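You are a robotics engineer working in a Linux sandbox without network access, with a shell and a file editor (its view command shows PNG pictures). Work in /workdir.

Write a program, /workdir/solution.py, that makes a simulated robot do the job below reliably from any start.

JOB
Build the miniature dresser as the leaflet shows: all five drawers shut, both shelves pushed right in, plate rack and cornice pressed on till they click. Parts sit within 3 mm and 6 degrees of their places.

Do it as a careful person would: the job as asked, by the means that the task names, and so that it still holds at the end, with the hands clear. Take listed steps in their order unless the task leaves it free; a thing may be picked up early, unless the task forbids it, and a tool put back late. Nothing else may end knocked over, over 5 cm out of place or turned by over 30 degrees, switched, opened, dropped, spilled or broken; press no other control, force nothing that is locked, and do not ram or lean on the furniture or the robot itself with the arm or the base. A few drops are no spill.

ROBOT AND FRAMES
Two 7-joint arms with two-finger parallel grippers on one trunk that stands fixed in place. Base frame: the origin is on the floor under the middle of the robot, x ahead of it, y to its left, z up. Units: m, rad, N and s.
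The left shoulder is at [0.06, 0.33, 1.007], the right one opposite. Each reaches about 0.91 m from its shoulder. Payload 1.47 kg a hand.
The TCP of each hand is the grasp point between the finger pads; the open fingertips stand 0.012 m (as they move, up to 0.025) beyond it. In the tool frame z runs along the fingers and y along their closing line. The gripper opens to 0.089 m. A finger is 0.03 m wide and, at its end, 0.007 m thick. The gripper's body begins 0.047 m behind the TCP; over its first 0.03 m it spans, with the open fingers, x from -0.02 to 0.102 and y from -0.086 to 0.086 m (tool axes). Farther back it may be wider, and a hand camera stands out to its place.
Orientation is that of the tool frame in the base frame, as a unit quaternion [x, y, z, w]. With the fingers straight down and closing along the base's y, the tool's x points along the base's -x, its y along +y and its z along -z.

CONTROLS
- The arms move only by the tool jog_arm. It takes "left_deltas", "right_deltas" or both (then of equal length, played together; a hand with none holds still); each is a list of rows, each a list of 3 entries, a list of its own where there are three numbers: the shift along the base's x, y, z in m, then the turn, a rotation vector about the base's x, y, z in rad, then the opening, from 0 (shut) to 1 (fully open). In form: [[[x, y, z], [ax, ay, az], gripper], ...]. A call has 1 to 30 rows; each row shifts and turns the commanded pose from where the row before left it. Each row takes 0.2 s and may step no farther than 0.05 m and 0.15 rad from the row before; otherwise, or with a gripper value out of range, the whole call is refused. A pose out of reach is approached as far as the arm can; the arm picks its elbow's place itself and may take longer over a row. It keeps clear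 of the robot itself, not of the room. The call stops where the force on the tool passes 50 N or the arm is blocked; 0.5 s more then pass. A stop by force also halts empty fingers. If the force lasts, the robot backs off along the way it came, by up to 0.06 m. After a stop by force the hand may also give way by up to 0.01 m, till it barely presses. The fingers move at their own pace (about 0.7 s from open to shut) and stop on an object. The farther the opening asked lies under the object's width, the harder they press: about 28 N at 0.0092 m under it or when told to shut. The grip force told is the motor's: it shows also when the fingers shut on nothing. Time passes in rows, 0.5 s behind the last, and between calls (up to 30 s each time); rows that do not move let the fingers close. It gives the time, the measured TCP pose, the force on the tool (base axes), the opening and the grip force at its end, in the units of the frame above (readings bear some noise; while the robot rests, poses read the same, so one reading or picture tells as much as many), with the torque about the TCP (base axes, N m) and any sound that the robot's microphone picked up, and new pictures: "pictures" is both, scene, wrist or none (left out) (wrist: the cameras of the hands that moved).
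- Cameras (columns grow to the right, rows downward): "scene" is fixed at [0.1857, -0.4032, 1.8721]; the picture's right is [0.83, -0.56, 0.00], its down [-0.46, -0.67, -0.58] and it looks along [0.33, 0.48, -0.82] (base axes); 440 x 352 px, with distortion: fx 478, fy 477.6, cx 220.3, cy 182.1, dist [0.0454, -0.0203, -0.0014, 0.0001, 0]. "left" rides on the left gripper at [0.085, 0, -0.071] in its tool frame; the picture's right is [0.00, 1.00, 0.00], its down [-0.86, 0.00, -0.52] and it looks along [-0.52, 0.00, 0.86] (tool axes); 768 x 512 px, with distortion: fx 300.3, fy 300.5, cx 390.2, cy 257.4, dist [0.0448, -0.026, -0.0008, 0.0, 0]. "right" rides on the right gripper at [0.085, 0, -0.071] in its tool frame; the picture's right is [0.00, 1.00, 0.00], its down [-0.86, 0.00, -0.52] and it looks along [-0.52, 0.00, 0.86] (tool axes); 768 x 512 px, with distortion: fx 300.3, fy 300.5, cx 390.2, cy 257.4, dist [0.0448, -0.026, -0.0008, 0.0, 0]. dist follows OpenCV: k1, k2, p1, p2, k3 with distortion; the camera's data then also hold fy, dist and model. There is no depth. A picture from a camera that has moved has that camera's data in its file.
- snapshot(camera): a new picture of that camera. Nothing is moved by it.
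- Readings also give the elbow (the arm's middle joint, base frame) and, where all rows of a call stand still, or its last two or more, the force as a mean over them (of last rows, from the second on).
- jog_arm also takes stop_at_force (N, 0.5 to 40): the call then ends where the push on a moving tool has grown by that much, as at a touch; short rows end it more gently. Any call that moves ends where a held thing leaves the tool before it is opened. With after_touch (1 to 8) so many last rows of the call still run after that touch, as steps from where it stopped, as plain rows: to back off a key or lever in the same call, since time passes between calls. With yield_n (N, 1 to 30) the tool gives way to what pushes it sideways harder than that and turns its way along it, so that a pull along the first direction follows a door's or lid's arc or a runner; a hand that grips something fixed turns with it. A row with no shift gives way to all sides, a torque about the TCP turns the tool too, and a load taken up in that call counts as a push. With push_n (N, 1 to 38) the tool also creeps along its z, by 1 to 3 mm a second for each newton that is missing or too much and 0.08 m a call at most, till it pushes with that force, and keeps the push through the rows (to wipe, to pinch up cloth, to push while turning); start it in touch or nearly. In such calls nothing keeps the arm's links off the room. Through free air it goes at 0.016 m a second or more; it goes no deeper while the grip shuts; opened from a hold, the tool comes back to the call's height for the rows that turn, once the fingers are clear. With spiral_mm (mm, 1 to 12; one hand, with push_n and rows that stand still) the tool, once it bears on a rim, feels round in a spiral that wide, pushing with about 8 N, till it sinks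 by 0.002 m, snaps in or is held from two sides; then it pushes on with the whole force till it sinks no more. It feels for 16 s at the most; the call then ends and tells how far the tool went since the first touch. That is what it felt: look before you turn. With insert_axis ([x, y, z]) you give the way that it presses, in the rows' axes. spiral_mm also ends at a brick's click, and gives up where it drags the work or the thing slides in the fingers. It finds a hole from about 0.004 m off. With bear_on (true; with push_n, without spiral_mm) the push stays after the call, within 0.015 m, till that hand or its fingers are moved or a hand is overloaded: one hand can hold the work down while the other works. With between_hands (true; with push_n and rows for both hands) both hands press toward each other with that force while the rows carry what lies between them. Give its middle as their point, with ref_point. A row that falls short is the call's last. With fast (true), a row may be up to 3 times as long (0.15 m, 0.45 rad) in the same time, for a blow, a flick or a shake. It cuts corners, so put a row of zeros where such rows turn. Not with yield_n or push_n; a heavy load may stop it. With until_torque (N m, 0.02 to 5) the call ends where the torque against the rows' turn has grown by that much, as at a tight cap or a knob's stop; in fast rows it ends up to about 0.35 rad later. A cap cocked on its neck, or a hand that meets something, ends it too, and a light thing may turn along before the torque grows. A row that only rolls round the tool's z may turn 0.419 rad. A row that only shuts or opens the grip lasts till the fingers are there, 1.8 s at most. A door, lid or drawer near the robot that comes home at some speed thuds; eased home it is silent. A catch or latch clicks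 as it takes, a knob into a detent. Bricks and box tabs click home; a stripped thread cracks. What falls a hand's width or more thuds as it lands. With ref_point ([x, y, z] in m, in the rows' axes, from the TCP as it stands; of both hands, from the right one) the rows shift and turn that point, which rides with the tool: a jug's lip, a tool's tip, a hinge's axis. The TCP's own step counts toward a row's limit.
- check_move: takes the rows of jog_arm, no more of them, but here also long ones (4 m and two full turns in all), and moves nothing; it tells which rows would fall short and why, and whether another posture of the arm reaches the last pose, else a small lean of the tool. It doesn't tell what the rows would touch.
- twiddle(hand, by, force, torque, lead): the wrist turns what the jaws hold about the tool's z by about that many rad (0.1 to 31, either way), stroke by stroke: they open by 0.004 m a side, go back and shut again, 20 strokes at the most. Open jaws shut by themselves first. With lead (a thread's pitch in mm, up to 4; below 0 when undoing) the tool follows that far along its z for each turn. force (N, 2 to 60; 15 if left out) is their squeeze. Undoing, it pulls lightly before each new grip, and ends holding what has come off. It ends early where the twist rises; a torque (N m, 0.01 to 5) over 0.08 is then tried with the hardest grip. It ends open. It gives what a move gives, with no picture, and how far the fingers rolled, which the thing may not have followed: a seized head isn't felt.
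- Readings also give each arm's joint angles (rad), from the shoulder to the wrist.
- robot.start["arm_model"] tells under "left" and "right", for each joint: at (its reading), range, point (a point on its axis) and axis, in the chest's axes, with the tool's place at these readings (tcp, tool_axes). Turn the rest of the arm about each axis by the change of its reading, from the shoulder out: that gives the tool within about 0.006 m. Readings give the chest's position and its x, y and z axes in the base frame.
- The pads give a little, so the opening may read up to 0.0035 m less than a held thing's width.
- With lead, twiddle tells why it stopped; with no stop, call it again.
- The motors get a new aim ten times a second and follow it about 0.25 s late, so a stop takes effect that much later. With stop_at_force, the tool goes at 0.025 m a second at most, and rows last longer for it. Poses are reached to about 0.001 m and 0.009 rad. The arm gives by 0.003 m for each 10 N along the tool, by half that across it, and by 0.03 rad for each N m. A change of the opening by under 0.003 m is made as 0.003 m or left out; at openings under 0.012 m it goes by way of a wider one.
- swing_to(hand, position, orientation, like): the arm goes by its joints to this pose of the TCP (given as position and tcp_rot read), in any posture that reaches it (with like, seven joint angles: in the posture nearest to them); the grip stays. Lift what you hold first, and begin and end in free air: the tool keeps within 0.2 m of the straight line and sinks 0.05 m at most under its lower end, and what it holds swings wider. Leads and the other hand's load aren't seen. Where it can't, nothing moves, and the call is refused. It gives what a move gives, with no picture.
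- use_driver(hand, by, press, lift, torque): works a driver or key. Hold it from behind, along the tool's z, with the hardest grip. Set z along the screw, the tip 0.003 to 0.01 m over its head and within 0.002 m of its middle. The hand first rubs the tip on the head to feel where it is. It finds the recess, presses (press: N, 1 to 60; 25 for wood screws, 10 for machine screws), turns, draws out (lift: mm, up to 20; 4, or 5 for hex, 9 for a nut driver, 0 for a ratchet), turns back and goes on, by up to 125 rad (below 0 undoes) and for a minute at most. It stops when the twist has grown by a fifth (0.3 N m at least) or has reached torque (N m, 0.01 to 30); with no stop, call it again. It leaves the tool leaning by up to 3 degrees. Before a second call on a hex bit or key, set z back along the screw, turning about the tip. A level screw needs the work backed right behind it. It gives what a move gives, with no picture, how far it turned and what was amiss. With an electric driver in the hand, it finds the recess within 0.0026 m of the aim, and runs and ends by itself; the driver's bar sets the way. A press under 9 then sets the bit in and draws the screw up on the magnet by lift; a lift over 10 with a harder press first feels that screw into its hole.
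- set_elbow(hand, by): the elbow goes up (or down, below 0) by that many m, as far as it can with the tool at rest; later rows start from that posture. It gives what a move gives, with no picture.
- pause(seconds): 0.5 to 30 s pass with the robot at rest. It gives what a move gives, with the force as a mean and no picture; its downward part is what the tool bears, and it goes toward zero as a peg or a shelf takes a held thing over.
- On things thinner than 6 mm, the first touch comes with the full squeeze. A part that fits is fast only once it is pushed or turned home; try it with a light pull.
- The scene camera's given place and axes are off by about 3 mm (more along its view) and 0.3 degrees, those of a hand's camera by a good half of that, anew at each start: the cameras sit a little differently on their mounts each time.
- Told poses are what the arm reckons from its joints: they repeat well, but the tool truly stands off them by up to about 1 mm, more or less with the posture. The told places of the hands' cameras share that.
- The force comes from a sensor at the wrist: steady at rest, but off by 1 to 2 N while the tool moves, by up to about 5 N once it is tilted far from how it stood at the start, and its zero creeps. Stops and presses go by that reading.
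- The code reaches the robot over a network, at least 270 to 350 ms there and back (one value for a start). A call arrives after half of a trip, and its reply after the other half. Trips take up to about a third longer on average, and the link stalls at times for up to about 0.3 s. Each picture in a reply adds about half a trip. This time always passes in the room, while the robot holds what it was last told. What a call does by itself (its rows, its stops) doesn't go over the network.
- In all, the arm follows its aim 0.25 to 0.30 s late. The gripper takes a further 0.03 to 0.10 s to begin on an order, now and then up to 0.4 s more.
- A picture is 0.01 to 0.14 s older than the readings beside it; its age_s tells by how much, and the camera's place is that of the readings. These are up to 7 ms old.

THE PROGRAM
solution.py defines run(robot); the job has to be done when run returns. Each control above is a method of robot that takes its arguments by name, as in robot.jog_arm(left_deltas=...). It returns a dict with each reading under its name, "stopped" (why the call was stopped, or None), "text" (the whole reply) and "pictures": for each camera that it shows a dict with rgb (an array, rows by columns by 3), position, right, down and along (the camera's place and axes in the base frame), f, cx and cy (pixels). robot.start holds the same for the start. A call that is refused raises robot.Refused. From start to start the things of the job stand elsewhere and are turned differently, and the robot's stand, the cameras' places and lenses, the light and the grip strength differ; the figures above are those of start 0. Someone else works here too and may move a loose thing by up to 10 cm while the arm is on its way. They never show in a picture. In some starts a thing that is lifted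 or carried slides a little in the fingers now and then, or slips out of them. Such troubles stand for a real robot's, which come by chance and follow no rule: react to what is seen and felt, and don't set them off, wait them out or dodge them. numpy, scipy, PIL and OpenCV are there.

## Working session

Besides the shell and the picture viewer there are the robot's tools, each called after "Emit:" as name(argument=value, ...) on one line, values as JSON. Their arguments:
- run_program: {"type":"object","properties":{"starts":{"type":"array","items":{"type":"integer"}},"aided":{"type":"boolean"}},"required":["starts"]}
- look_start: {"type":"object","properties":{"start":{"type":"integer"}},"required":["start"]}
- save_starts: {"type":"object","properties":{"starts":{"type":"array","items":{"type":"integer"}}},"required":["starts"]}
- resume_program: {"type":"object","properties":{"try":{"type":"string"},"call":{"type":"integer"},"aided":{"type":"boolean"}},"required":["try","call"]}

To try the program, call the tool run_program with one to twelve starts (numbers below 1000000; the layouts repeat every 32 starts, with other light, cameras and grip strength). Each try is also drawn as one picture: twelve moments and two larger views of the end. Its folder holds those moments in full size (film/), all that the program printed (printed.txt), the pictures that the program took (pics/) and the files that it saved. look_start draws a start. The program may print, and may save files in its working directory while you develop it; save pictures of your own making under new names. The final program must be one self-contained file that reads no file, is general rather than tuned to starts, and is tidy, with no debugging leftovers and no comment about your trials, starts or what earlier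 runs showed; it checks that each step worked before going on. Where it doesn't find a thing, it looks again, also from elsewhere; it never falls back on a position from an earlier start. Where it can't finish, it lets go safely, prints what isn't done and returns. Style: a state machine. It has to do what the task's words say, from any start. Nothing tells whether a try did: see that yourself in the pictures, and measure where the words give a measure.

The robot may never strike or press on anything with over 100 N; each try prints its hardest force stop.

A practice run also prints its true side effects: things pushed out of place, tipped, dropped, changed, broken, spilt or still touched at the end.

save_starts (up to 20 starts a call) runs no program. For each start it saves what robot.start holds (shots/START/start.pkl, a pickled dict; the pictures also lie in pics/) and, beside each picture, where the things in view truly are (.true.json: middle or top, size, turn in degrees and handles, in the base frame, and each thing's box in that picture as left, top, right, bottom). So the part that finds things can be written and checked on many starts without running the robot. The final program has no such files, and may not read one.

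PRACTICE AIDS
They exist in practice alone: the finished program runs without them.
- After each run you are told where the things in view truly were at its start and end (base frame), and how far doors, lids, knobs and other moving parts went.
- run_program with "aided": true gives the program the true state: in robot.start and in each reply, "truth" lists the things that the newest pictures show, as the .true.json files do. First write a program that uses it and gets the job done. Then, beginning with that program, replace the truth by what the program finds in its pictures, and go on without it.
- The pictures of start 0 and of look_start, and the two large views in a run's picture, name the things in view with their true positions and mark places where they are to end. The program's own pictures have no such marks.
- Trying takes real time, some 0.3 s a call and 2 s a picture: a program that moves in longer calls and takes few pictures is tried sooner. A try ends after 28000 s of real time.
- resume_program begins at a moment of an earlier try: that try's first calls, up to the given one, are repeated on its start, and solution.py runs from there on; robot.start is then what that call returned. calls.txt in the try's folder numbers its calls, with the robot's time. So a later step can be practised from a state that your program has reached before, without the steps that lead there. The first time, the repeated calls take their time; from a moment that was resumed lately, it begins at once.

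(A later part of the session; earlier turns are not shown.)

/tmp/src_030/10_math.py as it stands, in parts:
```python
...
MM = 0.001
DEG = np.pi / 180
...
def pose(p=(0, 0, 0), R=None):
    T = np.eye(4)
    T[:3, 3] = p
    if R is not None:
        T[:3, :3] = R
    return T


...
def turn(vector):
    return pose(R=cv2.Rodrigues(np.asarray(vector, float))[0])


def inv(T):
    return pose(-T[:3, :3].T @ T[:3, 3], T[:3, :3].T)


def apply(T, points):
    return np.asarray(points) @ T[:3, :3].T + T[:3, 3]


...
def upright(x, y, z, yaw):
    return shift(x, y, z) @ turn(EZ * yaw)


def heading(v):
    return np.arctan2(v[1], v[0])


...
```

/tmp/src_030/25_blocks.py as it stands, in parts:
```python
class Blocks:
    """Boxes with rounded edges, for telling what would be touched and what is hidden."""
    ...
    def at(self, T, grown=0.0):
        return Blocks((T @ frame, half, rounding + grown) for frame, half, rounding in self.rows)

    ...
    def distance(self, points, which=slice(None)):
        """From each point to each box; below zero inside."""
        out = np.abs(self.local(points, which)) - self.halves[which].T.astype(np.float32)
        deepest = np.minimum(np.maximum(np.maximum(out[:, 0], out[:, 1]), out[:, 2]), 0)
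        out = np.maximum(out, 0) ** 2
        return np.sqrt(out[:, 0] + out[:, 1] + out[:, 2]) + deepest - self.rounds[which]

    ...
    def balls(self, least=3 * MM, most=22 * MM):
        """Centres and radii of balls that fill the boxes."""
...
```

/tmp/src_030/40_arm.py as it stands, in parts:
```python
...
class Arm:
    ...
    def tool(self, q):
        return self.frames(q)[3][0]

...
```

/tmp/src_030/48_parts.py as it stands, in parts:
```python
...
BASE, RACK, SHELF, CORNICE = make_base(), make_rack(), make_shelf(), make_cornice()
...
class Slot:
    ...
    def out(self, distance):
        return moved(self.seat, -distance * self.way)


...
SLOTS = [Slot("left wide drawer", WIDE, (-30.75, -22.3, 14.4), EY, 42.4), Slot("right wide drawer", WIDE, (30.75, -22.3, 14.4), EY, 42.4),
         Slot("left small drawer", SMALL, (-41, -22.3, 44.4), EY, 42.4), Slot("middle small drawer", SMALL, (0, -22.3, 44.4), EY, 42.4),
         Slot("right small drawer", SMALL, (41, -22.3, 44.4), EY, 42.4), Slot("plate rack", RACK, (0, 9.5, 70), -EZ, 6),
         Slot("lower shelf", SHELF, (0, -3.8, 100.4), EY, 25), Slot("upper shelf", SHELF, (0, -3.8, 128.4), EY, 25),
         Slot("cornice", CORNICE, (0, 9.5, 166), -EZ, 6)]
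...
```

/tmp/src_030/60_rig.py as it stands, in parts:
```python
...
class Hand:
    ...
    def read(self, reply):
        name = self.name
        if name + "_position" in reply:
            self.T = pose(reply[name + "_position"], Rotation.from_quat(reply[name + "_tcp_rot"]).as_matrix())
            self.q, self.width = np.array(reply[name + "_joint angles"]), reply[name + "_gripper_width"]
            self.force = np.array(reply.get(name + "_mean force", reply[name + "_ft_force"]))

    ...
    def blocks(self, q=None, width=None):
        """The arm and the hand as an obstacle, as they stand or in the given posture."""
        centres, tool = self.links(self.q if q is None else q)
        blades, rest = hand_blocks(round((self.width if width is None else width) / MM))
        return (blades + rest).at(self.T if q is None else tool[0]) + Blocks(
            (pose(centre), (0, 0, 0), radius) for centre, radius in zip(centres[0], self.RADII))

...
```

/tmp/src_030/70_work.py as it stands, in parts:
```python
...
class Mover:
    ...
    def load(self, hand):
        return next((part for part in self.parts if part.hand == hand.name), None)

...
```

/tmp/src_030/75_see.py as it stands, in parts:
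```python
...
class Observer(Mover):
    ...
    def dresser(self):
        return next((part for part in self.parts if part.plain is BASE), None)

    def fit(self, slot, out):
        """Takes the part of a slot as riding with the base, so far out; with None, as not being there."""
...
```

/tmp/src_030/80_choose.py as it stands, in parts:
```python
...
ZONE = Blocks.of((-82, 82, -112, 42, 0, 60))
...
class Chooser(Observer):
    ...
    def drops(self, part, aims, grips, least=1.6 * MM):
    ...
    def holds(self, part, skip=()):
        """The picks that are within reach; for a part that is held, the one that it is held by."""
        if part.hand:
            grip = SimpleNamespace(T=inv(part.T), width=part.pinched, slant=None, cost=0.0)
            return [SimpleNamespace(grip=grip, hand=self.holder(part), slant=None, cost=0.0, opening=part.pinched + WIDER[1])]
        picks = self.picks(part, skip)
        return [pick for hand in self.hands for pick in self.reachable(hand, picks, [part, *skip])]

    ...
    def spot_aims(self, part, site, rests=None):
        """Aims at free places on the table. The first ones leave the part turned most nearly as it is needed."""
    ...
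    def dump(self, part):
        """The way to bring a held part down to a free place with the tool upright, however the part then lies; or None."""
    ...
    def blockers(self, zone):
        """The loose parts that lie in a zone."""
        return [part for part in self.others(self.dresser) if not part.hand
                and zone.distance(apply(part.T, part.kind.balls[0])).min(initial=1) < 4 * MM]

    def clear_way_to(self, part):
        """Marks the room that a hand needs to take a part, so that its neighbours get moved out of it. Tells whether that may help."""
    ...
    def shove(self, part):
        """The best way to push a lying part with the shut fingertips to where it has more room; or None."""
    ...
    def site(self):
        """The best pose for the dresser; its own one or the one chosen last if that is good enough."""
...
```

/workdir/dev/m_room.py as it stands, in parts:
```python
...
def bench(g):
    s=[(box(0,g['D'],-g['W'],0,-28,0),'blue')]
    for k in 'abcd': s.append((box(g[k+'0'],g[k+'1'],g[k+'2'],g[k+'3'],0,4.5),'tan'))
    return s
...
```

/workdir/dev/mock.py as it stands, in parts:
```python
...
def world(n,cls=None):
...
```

View /workdir/runs/030_start49/film.png

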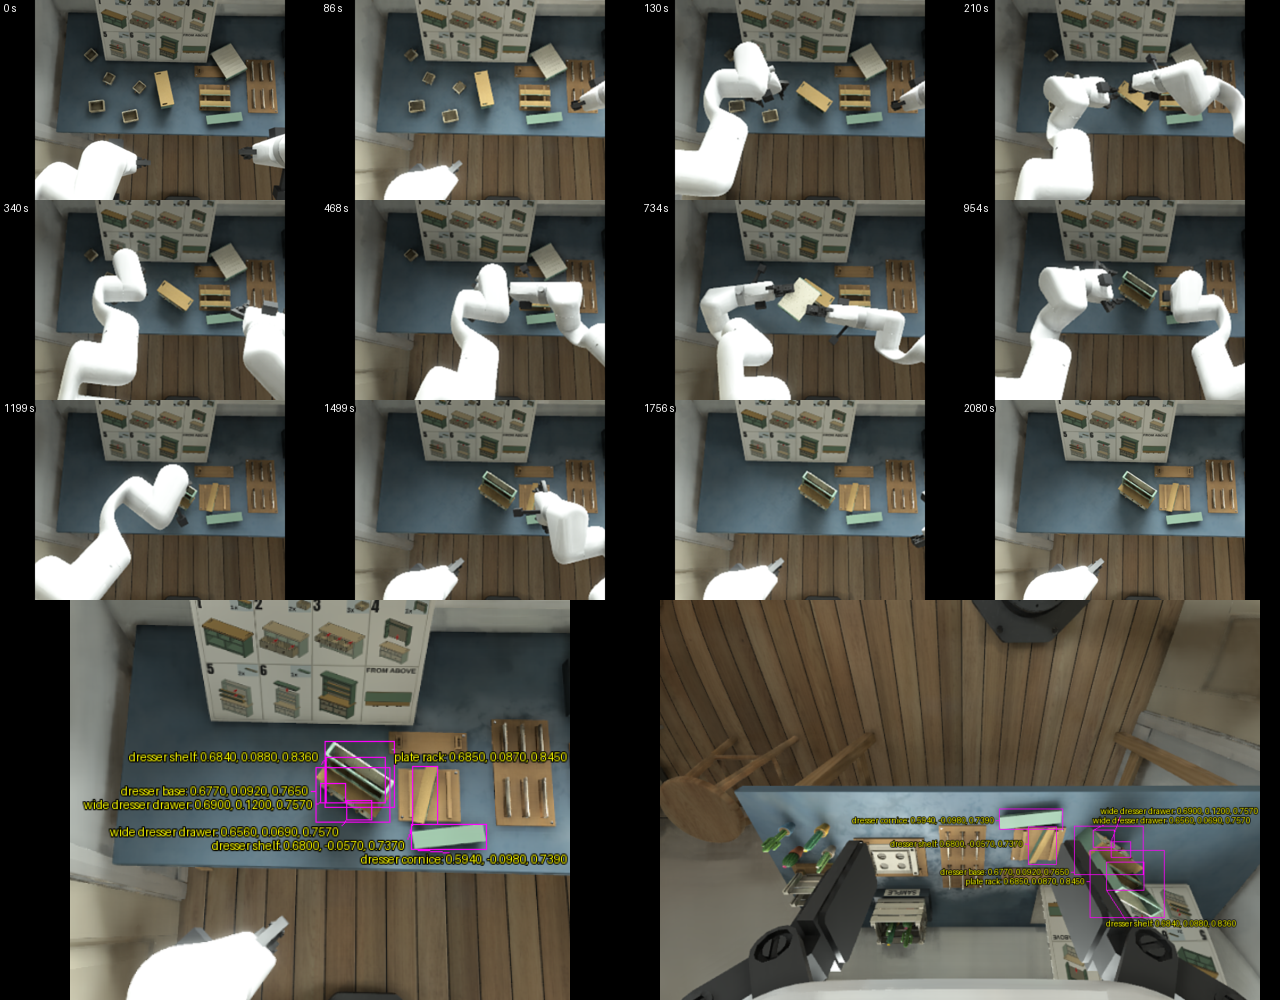

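```bash
cd /workdir; python3 dev/vw.py 30/49 84 85 -n; cat dev/vw.py; sed -n 20,60p dev/core.py; grep -n "closed\|move \|tips" runs/030_start49/log.txt | tail -25 | cut -c1-120
```

```text
# vw.py RUN n1 n2 ... [-f full] [-n no overlay] [-k kind substring] : sheet of traced views with the believed parts drawn in
exec(open('/workdir/dev/core.py').read())
if __name__=='__main__':
    a=sys.argv[1:]; full='-f' in a; raw='-n' in a; kind=a[a.index('-k')+1].split(',') if '-k' in a else None
    ns=[x for x in a[1:] if x.isdigit()]; ims=[]
    size=(760,480) if len(ns)<=4 else (506,330)
    for n in ns:
        v,parts,st=load_view(a[0],n)
        sel=[p for p in parts if not kind or any(k in p.kind.name or k==p.hand for k in kind)]
        sel=[p for p in sel if len(Trace(p,v,[],50).uv)]
        if raw or not sel:
            im=cv2.resize(np.clip(v.image,0,255).astype(np.uint8),size)[::-1,::-1].copy()
        else: im=overlay(v,sel,size,full=full,others=[p for p in parts if p not in sel],gamma=0.8)
        cv2.putText(im,n,(5,20),0,0.7,(255,255,0),2); ims.append(im)
    sheet(ims,1 if len(ns)==1 else 2 if len(ns)<=4 else 3)
    return o
KINDS={k.name:k for k in KIT}
def rundir(run): return glob.glob('/workdir/runs/%03d_start%s'%(int(run.split('/')[0]),(run+'/*').split('/')[1]))[0]
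def true_base(st):
    t=[t for t in st['truth'] if t['name']=='dresser base'][0]
    return upright(*t['centre'],t['yaw']*DEG)@pose(-BASE.shape.centre)
def dd(A,B): o=offset(A,B); return np.round(np.r_[o[:3]/MM,o[3:]/DEG],1)
def parts_of(st):
    parts=[]
    for nm,T,hand,pi,fa,tw in st['parts']:
        p=Part(KINDS[nm],T); p.hand,p.pinched,p.facing,p.twin=hand,pi,fa,tw
        if p.kind is BASE:
            p.kind=assembled({SLOTS[i]:o for i,o in (st['fitted'] if 'fitted' in st else dict.fromkeys(st['filled'],0)).items()}); p.shape=p.kind.shape
        parts.append(p)
    return parts
def load_view(run,n):
    d=pickle.load(open(rundir(run)+f'/v{int(n):03d}.pkl','rb'))
    pic=dict(d['pic']); pic['rgb']=cv2.imdecode(pic['jpg'],1)
    v=View(pic,d['camera'],d['tools'],Blocks(d['screens'])); v.table=d['table']; v.n=int(n); v.pic=pic
    return v,parts_of(d['state']),d['state']
def builder_at(st):
    from types import SimpleNamespace as NS
    start=dict(st['model'])
    for n,T,q,wd in zip(('left','right'),st['T'],st['q'],st['width']):
        for k,v in (('position',T[:3,3]),('tcp_rot',Rotation.from_matrix(T[:3,:3]).as_quat()),('joint angles',q),('gripper_width',wd),('ft_force',np.zeros(3))): start[n+'_'+k]=v
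    w=Builder(NS(start=start)); w.parking=dict(zip(w.hands,st['parking'])); w.furnish(st['bench'],st['leaflet']); w.parts=parts_of(st)
    for h,m,t,a in zip(w.hands,st['mounts'],st['tints'],st['asked']): h.mount,h.tints,h.asked=m,t,a
    w.fitted={SLOTS[i]:o for i,o in st['fitted'].items()}; w.done={SLOTS[i] for i in st['done']}
    w.slot=next((s for s in SLOTS if s not in w.done),None)
    return w
def state(run,n): return pickle.load(open(rundir(run)+'/s%04d.pkl'%n,'rb'))
253:    closed 10.8 (11.0..11.0) [-1.34 -0.65 -0.53]
257:    move shelf l c0.2 pick - g[-31. -18.   6.] o21 slot left 0 o27
261:    tips right c1.2 [-0.5   0.   -0.87] [ -0.75   9.5  180.69]
263:    closed 28.1 (28.0..28.0) [-0.01  0.11  1.97]
284:    move shelf r c2.7 pick 1,24,4.71,3.14 g[-11.  12.  22.] o40 -> l 2,11,1.57,0 g[ 31. -19.   6.] at [ 0.63 -0.05  
286:    closed 24.5 (24.3..24.3) [-0.25  0.11  1.01]
289:    move shelf r c2.5 pick - g[-11.  12.  23.] o34 -> l 2,11,1.57,0 g[ 31. -19.   6.] at [ 0.63 -0.05  0.88] slot le
295:    move shelf r c2.5 pick - g[-11.  12.  23.] o34 -> l 2,11,1.57,0 g[ 31. -19.   6.] at [ 0.63 -0.05  0.88] slot le
308:    move shelf NONE
319:    move shelf NONE
330:    move shelf NONE
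338:    move shelf NONE
346:    move shelf NONE
357:    move shelf NONE
365:    move shelf NONE
373:    move shelf NONE
381:    move shelf NONE
389:    move shelf NONE
397:    move shelf NONE
405:    move shelf NONE
413:    move shelf NONE
427:    move shelf NONE
438:    move shelf NONE
449:    move shelf NONE
457:    move shelf NONE
```

View /workdir/dev/v/a.png

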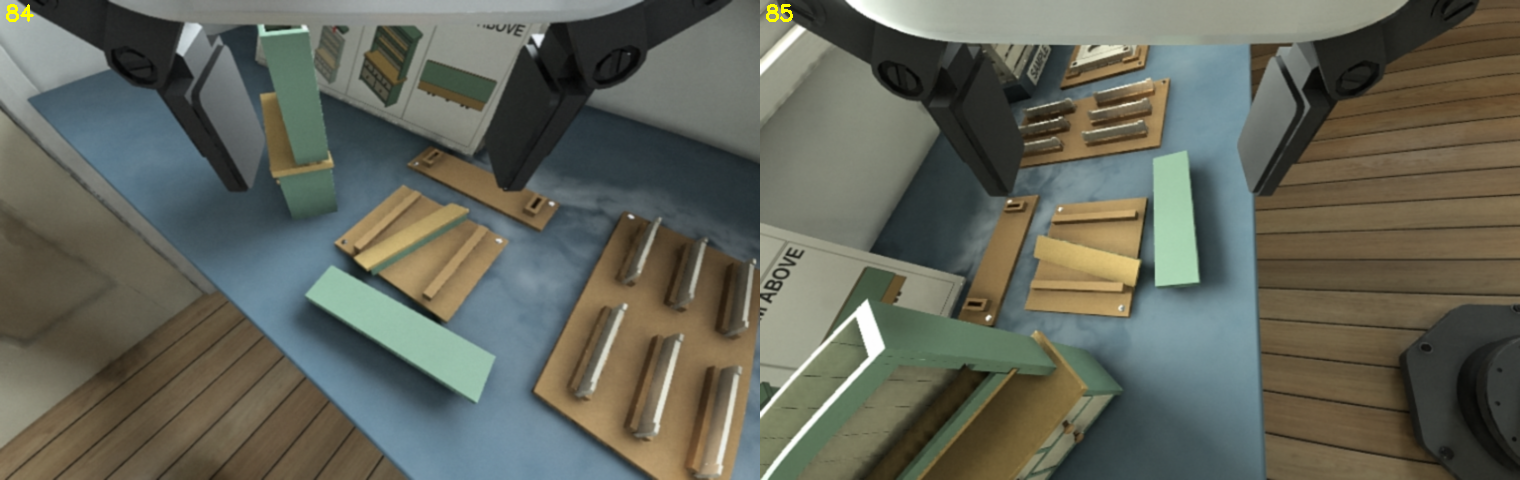

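```bash
cd /workdir; python3 -c "import mujoco" ; python3 -c "import pybullet"; python3 -c "import numba"; which gcc g++ cc; cat src/25_blocks.py; sed -n 1,60p src/20_shape.py; ls dev
```

```text
class Blocks:
    """Boxes with rounded edges, for telling what would be touched and what is hidden."""

    def __init__(self, rows=()):
        """Each row holds a pose, the three half sizes and the rounding."""
        self.rows = list(rows)
        self.poses = np.reshape([row[0] for row in self.rows], (-1, 4, 4))
        self.halves = np.reshape([row[1] for row in self.rows], (-1, 3))
        self.rounds = np.array([row[2] for row in self.rows], float)

    @staticmethod
    def of(*limits):
        """From the limits x0, x1, y0, y1, z0, z1 of each box, in mm."""
        pairs = np.reshape(limits, (-1, 3, 2)) * MM
        return Blocks((pose(pair.mean(1)), np.ptp(pair, axis=1) / 2, 0.0) for pair in pairs)

    @staticmethod
    def rod(a, b, radius):
        frame = pose((a + b) / 2, axes(b - a, (0.31, 0.57, 0.76)))
        return Blocks([(frame, (0, 0, np.linalg.norm(b - a) / 2), radius)])

    def __add__(self, other):
        return Blocks(self.rows + other.rows)

    def at(self, T, grown=0.0):
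        return Blocks((T @ frame, half, rounding + grown) for frame, half, rounding in self.rows)

    def local(self, points, which=slice(None)):
        poses = self.poses[which]
        turned = points.astype(np.float32) @ poses[:, :3, :3].transpose(1, 2, 0).reshape(3, -1).astype(np.float32)
        origins = np.einsum("bi,bij->jb", poses[:, :3, 3], poses[:, :3, :3]).astype(np.float32)
        return turned.reshape(len(points), 3, len(poses)) - origins

    def distance(self, points, which=slice(None)):
        """From each point to each box; below zero inside."""
        out = np.abs(self.local(points, which)) - self.halves[which].T.astype(np.float32)
        deepest = np.minimum(np.maximum(np.maximum(out[:, 0], out[:, 1]), out[:, 2]), 0)
        out = np.maximum(out, 0) ** 2
        return np.sqrt(out[:, 0] + out[:, 1] + out[:, 2]) + deepest - self.rounds[which]

    def clearance(self, centres, radii, enough=0.05):
        """For each row of balls, the least gap to any box."""
        gaps = np.full(len(centres), enough)
        for start in range(0, len(centres) if self.rows else 0, 24):
            some = centres[start:start + 24]
            middle = some.mean(1)
            extent = (np.linalg.norm(some - middle[:, None], axis=2) + radii).max(1)
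            near = (self.distance(middle) < extent[:, None] + enough).any(0)
            if near.any():
                found = self.distance(some.reshape(-1, 3), near).min(1).reshape(some.shape[:2]) - radii
                gaps[start:start + 24] = np.minimum(enough, found.min(1))
        return gaps

    def hides(self, eye, points):
        if not self.rows:
            return np.zeros(len(points), bool)
        start = self.local(eye[None])
        ray = self.local(points) - start
        ray[np.abs(ray) < 1e-9] = 1e-9
        size = (self.halves.T + self.rounds).astype(np.float32)
        one, two = (-size - start) / ray, (size - start) / ray
        enter, leave = np.minimum(one, two).max(1), np.maximum(one, two).min(1)
        return ((enter < leave) & (enter < 1) & (enter > 0)).any(1)

    def balls(self, least=3 * MM, most=22 * MM):
        """Centres and radii of balls that fill the boxes."""
        centres, radii = [], []
        for frame, half, rounding in self.rows:
            radius = np.clip(min(half), least, most)
            lines = [np.linspace(-1, 1, int(np.ceil(1.3 * (h - radius) / radius)) + 1) * (h - radius) if h > radius
                     else [0.0] for h in half]
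            centres.extend(apply(frame, list(itertools.product(*lines))))
            radii.extend([1.1 * radius + rounding] * (len(centres) - len(radii)))
        return np.array(centres), np.array(radii)


# ---------------------------------------------------------------- shapes

def box(x0, x1, y0, y1, z0, z1):
    return np.array(list(itertools.product((x0, x1), (y0, y1), (z0, z1))), float)


def hull(*point_sets):
    return np.vstack(point_sets)


def mirrored(points):
    return points * (-1, 1, 1)


def facets(points):
    """The planes of a convex solid and its edges, as pairs of point numbers."""
    planes = []
    for plane in ConvexHull(points).equations:
        if not any(np.allclose(plane, other, atol=1e-7) for other in planes):
            planes.append(plane)
    planes = np.array(planes)
    on = np.abs(points @ planes[:, :3].T + planes[:, 3]) < 1e-7
    corners = np.flatnonzero(on.sum(1) >= 3)
    return planes, [(a, b) for a, b in itertools.combinations(corners, 2)
                    if (on[a] & on[b]).sum() >= 2 and np.abs(points[a] - points[b]).max() > 1e-7]


class Shape:
    """A union of coloured convex solids (given in mm), with points along the edges that show."""

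    def __init__(self, solids, spacing=2.0):
        self.solids = [points * MM for points, _ in solids]
        self.colours = [colour for _, colour in solids]
        found = [facets(points) for points in self.solids]
        self.planes = np.zeros((len(found), 10, 4))
        self.planes[..., 3] = -1
        rows = []
        for k, (planes, edges) in enumerate(found):
            self.planes[k, :len(planes)] = planes
            for a, b in edges:
                A, B = self.solids[k][a], self.solids[k][b]
                count = max(1, round(np.linalg.norm(B - A) / (spacing * MM)))
                for s in (np.arange(count) + 0.5) / count:
                    rows.append([*(A + s * (B - A)), *unit(B - A)])
        rows = np.array(rows)
        keep = self.true_edges(rows[:, :3], rows[:, 3:])
        self.points, self.dirs = rows[keep, :3], rows[keep, 3:]
        self.measure()

    def measure(self):
        corners = np.vstack(self.solids)
        self.low, self.high = corners.min(0), corners.max(0)
        self.centre, self.half = (self.low + self.high) / 2, (self.high - self.low) / 2

    def joined(self, other, by):
        """This shape together with another one that is shifted by a vector."""
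        both, planes = copy.copy(self), other.planes.copy()
        planes[..., 3] -= planes[..., :3] @ by
bench_0.pkl
bench_1.pkl
bench_10.pkl
bench_11.pkl
bench_12.pkl
bench_13.pkl
bench_14.pkl
bench_15.pkl
bench_16.pkl
bench_17.pkl
bench_18.pkl
bench_19.pkl
bench_2.pkl
bench_20.pkl
bench_21.pkl
bench_22.pkl
bench_23.pkl
bench_24.pkl
bench_25.pkl
bench_26.pkl
bench_27.pkl
bench_28.pkl
bench_29.pkl
bench_3.pkl
bench_30.pkl
bench_31.pkl
bench_4.pkl
bench_5.pkl
bench_6.pkl
bench_7.pkl
bench_8.pkl
bench_9.pkl
build.sh
core.py
e1.py
e2.py
e3.py
e4.py
found_1.pkl
found_11.pkl
found_13.pkl
found_23.pkl
found_28.pkl
found_3.pkl
found_30.pkl
found_31.pkl
found_4.pkl
found_5.pkl
go.sh
k0.py
leaf_0.pkl
leaf_1.pkl
leaf_10.pkl
leaf_11.pkl
leaf_12.pkl
leaf_13.pkl
leaf_14.pkl
leaf_15.pkl
leaf_16.pkl
leaf_17.pkl
leaf_18.pkl
leaf_19.pkl
leaf_2.pkl
leaf_20.pkl
leaf_21.pkl
leaf_22.pkl
leaf_23.pkl
leaf_24.pkl
leaf_25.pkl
leaf_26.pkl
leaf_27.pkl
leaf_28.pkl
leaf_29.pkl
leaf_3.pkl
leaf_30.pkl
leaf_31.pkl
leaf_4.pkl
leaf_5.pkl
leaf_6.pkl
leaf_7.pkl
leaf_8.pkl
leaf_9.pkl
lg.sh
lib0.py
m_base.py
m_drw.py
m_fin.py
m_fin2.py
m_rack.py
m_room.py
m_shelf.py
m_shelf2.py
map.py
meas.py
mkleaf.py
mock.py
ortho.py
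r2.py
rack4.pkl
rect.py
show.py
sim.py
sub.py
sv.py
t1.py
t_arm.py
t_bench.py
t_col.py
t_f2.py
t_f4.py
t_find.py
t_g.py
t_hand.py
t_knob.py
t_l.py
t_leaf.py
t_leaf2.py
t_m.py
t_meas.py
t_rest.py
t_twin.py
tab.py
trace.py
v
vv.py
vw.py
x1.py
x2.py
x_arm.py
x_graze.py
x_lib.py
x_refuse.py
z.pyTraceback (most recent call last):
  File "<string>", line 1, in <module>
    import pybullet
ModuleNotFoundError: No module named 'pybullet'
Traceback (most recent call last):
  File "<string>", line 1, in <module>
    import numba
ModuleNotFoundError: No module named 'numba'
which: no gcc in (/usr/local/sbin:/usr/local/bin:/usr/sbin:/usr/bin:/sbin:/bin)
which: no g++ in (/usr/local/sbin:/usr/local/bin:/usr/sbin:/usr/bin:/sbin:/bin)
which: no cc in (/usr/local/sbin:/usr/local/bin:/usr/sbin:/usr/bin:/sbin:/bin)
```

```bash
cd /workdir; cat > dev/drop.py <<'E'
# drop.py N : drops my part models at random near where they are carried; saves the resting poses to dev/drops.pkl
exec(open('/workdir/dev/mock.py').read().split("if __name__")[0])
import mujoco
def quat(T): return ' '.join(map(str,Rotation.from_matrix(T[:3,:3]).as_quat()[[3,0,1,2]]))
def s3(v): return ' '.join('%.5f'%x for x in v)
def body(name,kind,T,assets,extra=''):
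    g=''
    for i,s in enumerate(kind.shape.solids):
        assets.append('<mesh name="%s_%d" vertex="%s"/>'%(name,i,s3(s.ravel()))); g+='<geom type="mesh" mesh="%s_%d" density="600"/>'%(name,i)
    return '<body name="%s" pos="%s" quat="%s">%s%s</body>'%(name,s3(T[:3,3]),quat(T),extra,g)
def scene(w,part):
    assets=[]; b=''
    for T,h,r in (w.bench.kind.blocks.at(w.bench.T)+w.fixtures).rows: b+='<geom type="box" pos="%s" quat="%s" size="%s"/>'%(s3(T[:3,3]),quat(T),s3(np.maximum(h,1e-4)))
    for i,p in enumerate(w.parts):
        if p is part: b=body('p',p.kind,p.T,assets,'<freejoint/>')+b
        else: b+=body('o%d'%i,p.kind,p.T,assets)
    return mujoco.MjModel.from_xml_string('<mujoco><option timestep="0.0005" cone="elliptic" impratio="5"><flag multiccd="enable"/></option><default><geom friction="0.6" solref="0.002 1" solimp="0.95 0.99 0.001"/></default><asset>%s</asset><worldbody>%s</worldbody></mujoco>'%(''.join(assets),b))
def fall(m,T,v):
    d=mujoco.MjData(m); d.qpos[:3]=T[:3,3]; d.qpos[3:7]=[float(x) for x in quat(T).split()]; d.qvel[:]=v
    mujoco.mj_forward(m,d)
    if d.ncon: return None
    mujoco.mj_step(m,d,2400)
    return pose(d.qpos[:3].copy(),Rotation.from_quat(d.qpos[[4,5,6,3]]).as_matrix())
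def stage(n,k):
    """layout n with the first k slots done and the dresser at its site"""
    w=world(n,Builder); d=w.dresser
    for s in SLOTS[:k]:
        w.parts.remove(next(p for p in w.parts if p.kind is s.kind)); w.fit(s,0.0); w.done.add(s)
    w.slot=SLOTS[k]; d.T=upright(0.2,0,0,0); d.T=w.site()
    for p in w.blockers(ZONE.at(d.T)): p.T=w.spot_aims(p,d.T)[0].poses[-1]
    for h in w.hands: h.q=w.parking[h]; h.T=h.aim=h.arm.tool(h.q)
    for p in w.parts: p.facing=999
    return w,next(p for p in w.parts if p.kind is w.slot.kind)
if __name__=='__main__':
    rng=np.random.default_rng(1); out=[]
    for k,count in ((6,5),(7,5),(8,3),(5,3),(1,1),(3,2)):
        for n in range(0,32,2):
            n+=k%2; w,p=stage(n,k); m=scene(w,p); start=apply(p.T,p.shape.centre); end=apply(w.dresser.T@w.slot.out(0.05),p.shape.centre); i=0
            while i<count:
                c=start+(end-start)*rng.uniform(0,1)+rng.normal(0,0.015,3); c[2]=rng.uniform(0.8,0.95)
                R=Rotation.random(random_state=rng).as_matrix() if p.kind in(SHELF,RACK) or rng.random()<0.3 else (turn(rng.normal(0,0.4,3))@p.T)[:3,:3]
                T=fall(m,pose(c,R)@pose(-p.shape.centre),np.r_[rng.normal(0,0.05,3),rng.normal(0,1,3)])
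                if T is None: continue
                i+=1; out.append((n,k,T))
        print(k,len(out),'floor',sum(T[2,3]<0.6 for _,kk,T in out if kk==k),flush=True)
    pickle.dump(out,open('/workdir/dev/drops.pkl','wb'))
E
time OMP_NUM_THREADS=1 python3 dev/drop.py
```

```text
6 80 floor 3
7 160 floor 2
8 208 floor 1
5 256 floor 1
1 272 floor 1
3 304 floor 0
real	0m40.091s
user	0m39.732s
sys	0m0.252s
```

```bash
cd /workdir; cat > dev/t_drop.py <<'E'
# t_drop.py PART_OF_2 ["indices"] : what the chooser offers for each dropped pose
exec(open('/workdir/dev/drop.py').read().split("if __name__=='__main__':\n    rng")[0])
D=pickle.load(open('/workdir/dev/drops.pkl','rb')); half=int(sys.argv[1]); idx=eval(sys.argv[2]) if len(sys.argv)>2 else range(len(D))
def describe(w,p):
    L=inv(w.bench.T)@p.T; c=apply(L,p.shape.centre)/MM; low=apply(L,p.kind.corners)[:,2].min()/MM
    return '%s c(%.0f %.0f %.0f) low %.1f up(%.2f %.2f %.2f) yaw %.0f'%(p.kind.name,*c,low,*L[2,:3],heading(L[:,0])/DEG)
if __name__=='__main__':
  cache={}
  for i in list(idx)[half::2]:
    n,k,T=D[i]
    if T[2,3]<0.6: continue
    if (n,k) not in cache: cache={(n,k):stage(n,k)}
    w,p=cache[n,k]; p.T=T; p.needs=Blocks(); p.tries=0; t=time.time()
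    H=w.holds(p)
    if H: r='ok %d'%len(H)
    elif w.clear_way_to(p): r='CLEAR '+','.join(b.kind.name for b in w.blockers(p.needs) if b is not p)+('+dresser' if p.needs.distance(apply(w.dresser.T,w.dresser.kind.balls[0])).min()<0.004 else '')
    else:
        s=w.shove(p); r='SHOVE' if s else 'NOTHING'
    print(i,n,k,describe(w,p),'=>',r,'%.0fs'%(time.time()-t),flush=True)
E
(OMP_NUM_THREADS=1 timeout 570 python3 dev/t_drop.py 0 > /tmp/a.txt 2>&1 &) ; OMP_NUM_THREADS=1 timeout 570 python3 dev/t_drop.py 1 > /tmp/b.txt 2>&1; sleep 5; cat /tmp/a.txt /tmp/b.txt | wc -l; cat /tmp/a.txt /tmp/b.txt | grep -v "=> ok" | sort -n
```

```text
289
45 18 6 shelf c(176 -513 13) low -0.0 up(0.04 0.50 0.87) yaw -114 => CLEAR +dresser 1s
47 18 6 shelf c(57 -517 2) low -0.0 up(-0.00 -0.35 -0.94) yaw 140 => CLEAR +dresser 1s
48 18 6 shelf c(74 -598 6) low -0.0 up(-0.00 0.00 1.00) yaw -83 => CLEAR cornice 1s
49 18 6 shelf c(139 -492 6) low -0.0 up(-0.00 0.00 1.00) yaw 59 => CLEAR +dresser 1s
50 20 6 shelf c(55 -400 2) low -0.0 up(0.00 -0.35 -0.94) yaw 52 => CLEAR +dresser 1s
66 26 6 shelf c(104 -557 4) low -0.0 up(-0.00 -0.53 -0.85) yaw -147 => SHOVE 2s
83 1 7 shelf c(144 -452 6) low -0.0 up(-0.00 0.00 1.00) yaw -158 => CLEAR +dresser 1s
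85 3 7 shelf c(196 -561 10) low -0.0 up(-0.04 0.14 0.99) yaw 142 => CLEAR +dresser 1s
86 3 7 shelf c(222 -596 2) low -0.0 up(-0.00 -0.35 -0.94) yaw -91 => NOTHING 5s
88 3 7 shelf c(223 -566 4) low -0.0 up(-0.00 -0.53 -0.85) yaw -83 => NOTHING 5s
90 5 7 shelf c(150 -472 6) low -0.0 up(-0.00 0.00 1.00) yaw 62 => CLEAR +dresser 2s
92 5 7 shelf c(192 -506 8) low -0.0 up(-0.00 0.24 0.97) yaw -153 => CLEAR +dresser 2s
99 7 7 shelf c(156 -508 2) low -0.0 up(-0.00 -0.35 -0.94) yaw 35 => CLEAR +dresser 1s
100 9 7 shelf c(143 -564 12) low -0.0 up(-0.14 -0.42 -0.89) yaw 121 => CLEAR cornice 1s
115 15 7 shelf c(136 -491 2) low -0.0 up(-0.00 -0.35 -0.94) yaw -140 => CLEAR +dresser 1s
121 17 7 shelf c(174 -505 2) low -0.0 up(0.00 -0.35 -0.94) yaw -146 => CLEAR +dresser 1s
124 17 7 shelf c(147 -630 6) low 4.5 up(0.00 -0.35 -0.94) yaw 162 => NOTHING 1s
133 21 7 shelf c(69 -501 13) low -0.0 up(-0.00 0.91 0.42) yaw -119 => CLEAR +dresser 1s
140 25 7 shelf c(106 -380 2) low -0.0 up(0.00 -0.35 -0.94) yaw -129 => CLEAR +dresser 1s
141 25 7 shelf c(182 -651 15) low 4.5 up(0.00 0.47 0.88) yaw -179 => SHOVE 6s
146 27 7 shelf c(164 -459 6) low -0.0 up(-0.00 0.00 1.00) yaw 49 => CLEAR +dresser 1s
149 27 7 shelf c(179 -487 6) low -0.0 up(-0.00 0.00 1.00) yaw -150 => CLEAR +dresser 1s
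168 4 8 cornice c(107 -469 11) low -0.0 up(-0.00 0.72 0.69) yaw 15 => CLEAR +dresser 1s
170 6 8 cornice c(62 -545 11) low -0.0 up(-0.00 0.72 0.69) yaw -92 => SHOVE 2s
176 10 8 cornice c(125 -614 16) low 4.5 up(-0.00 0.72 0.69) yaw -24 => CLEAR  1s
197 24 8 cornice c(151 -466 16) low -0.0 up(0.00 -0.80 0.60) yaw -175 => CLEAR +dresser 2s
206 30 8 cornice c(63 -603 11) low -0.0 up(0.00 0.72 0.69) yaw -67 => CLEAR +dresser 1s
```

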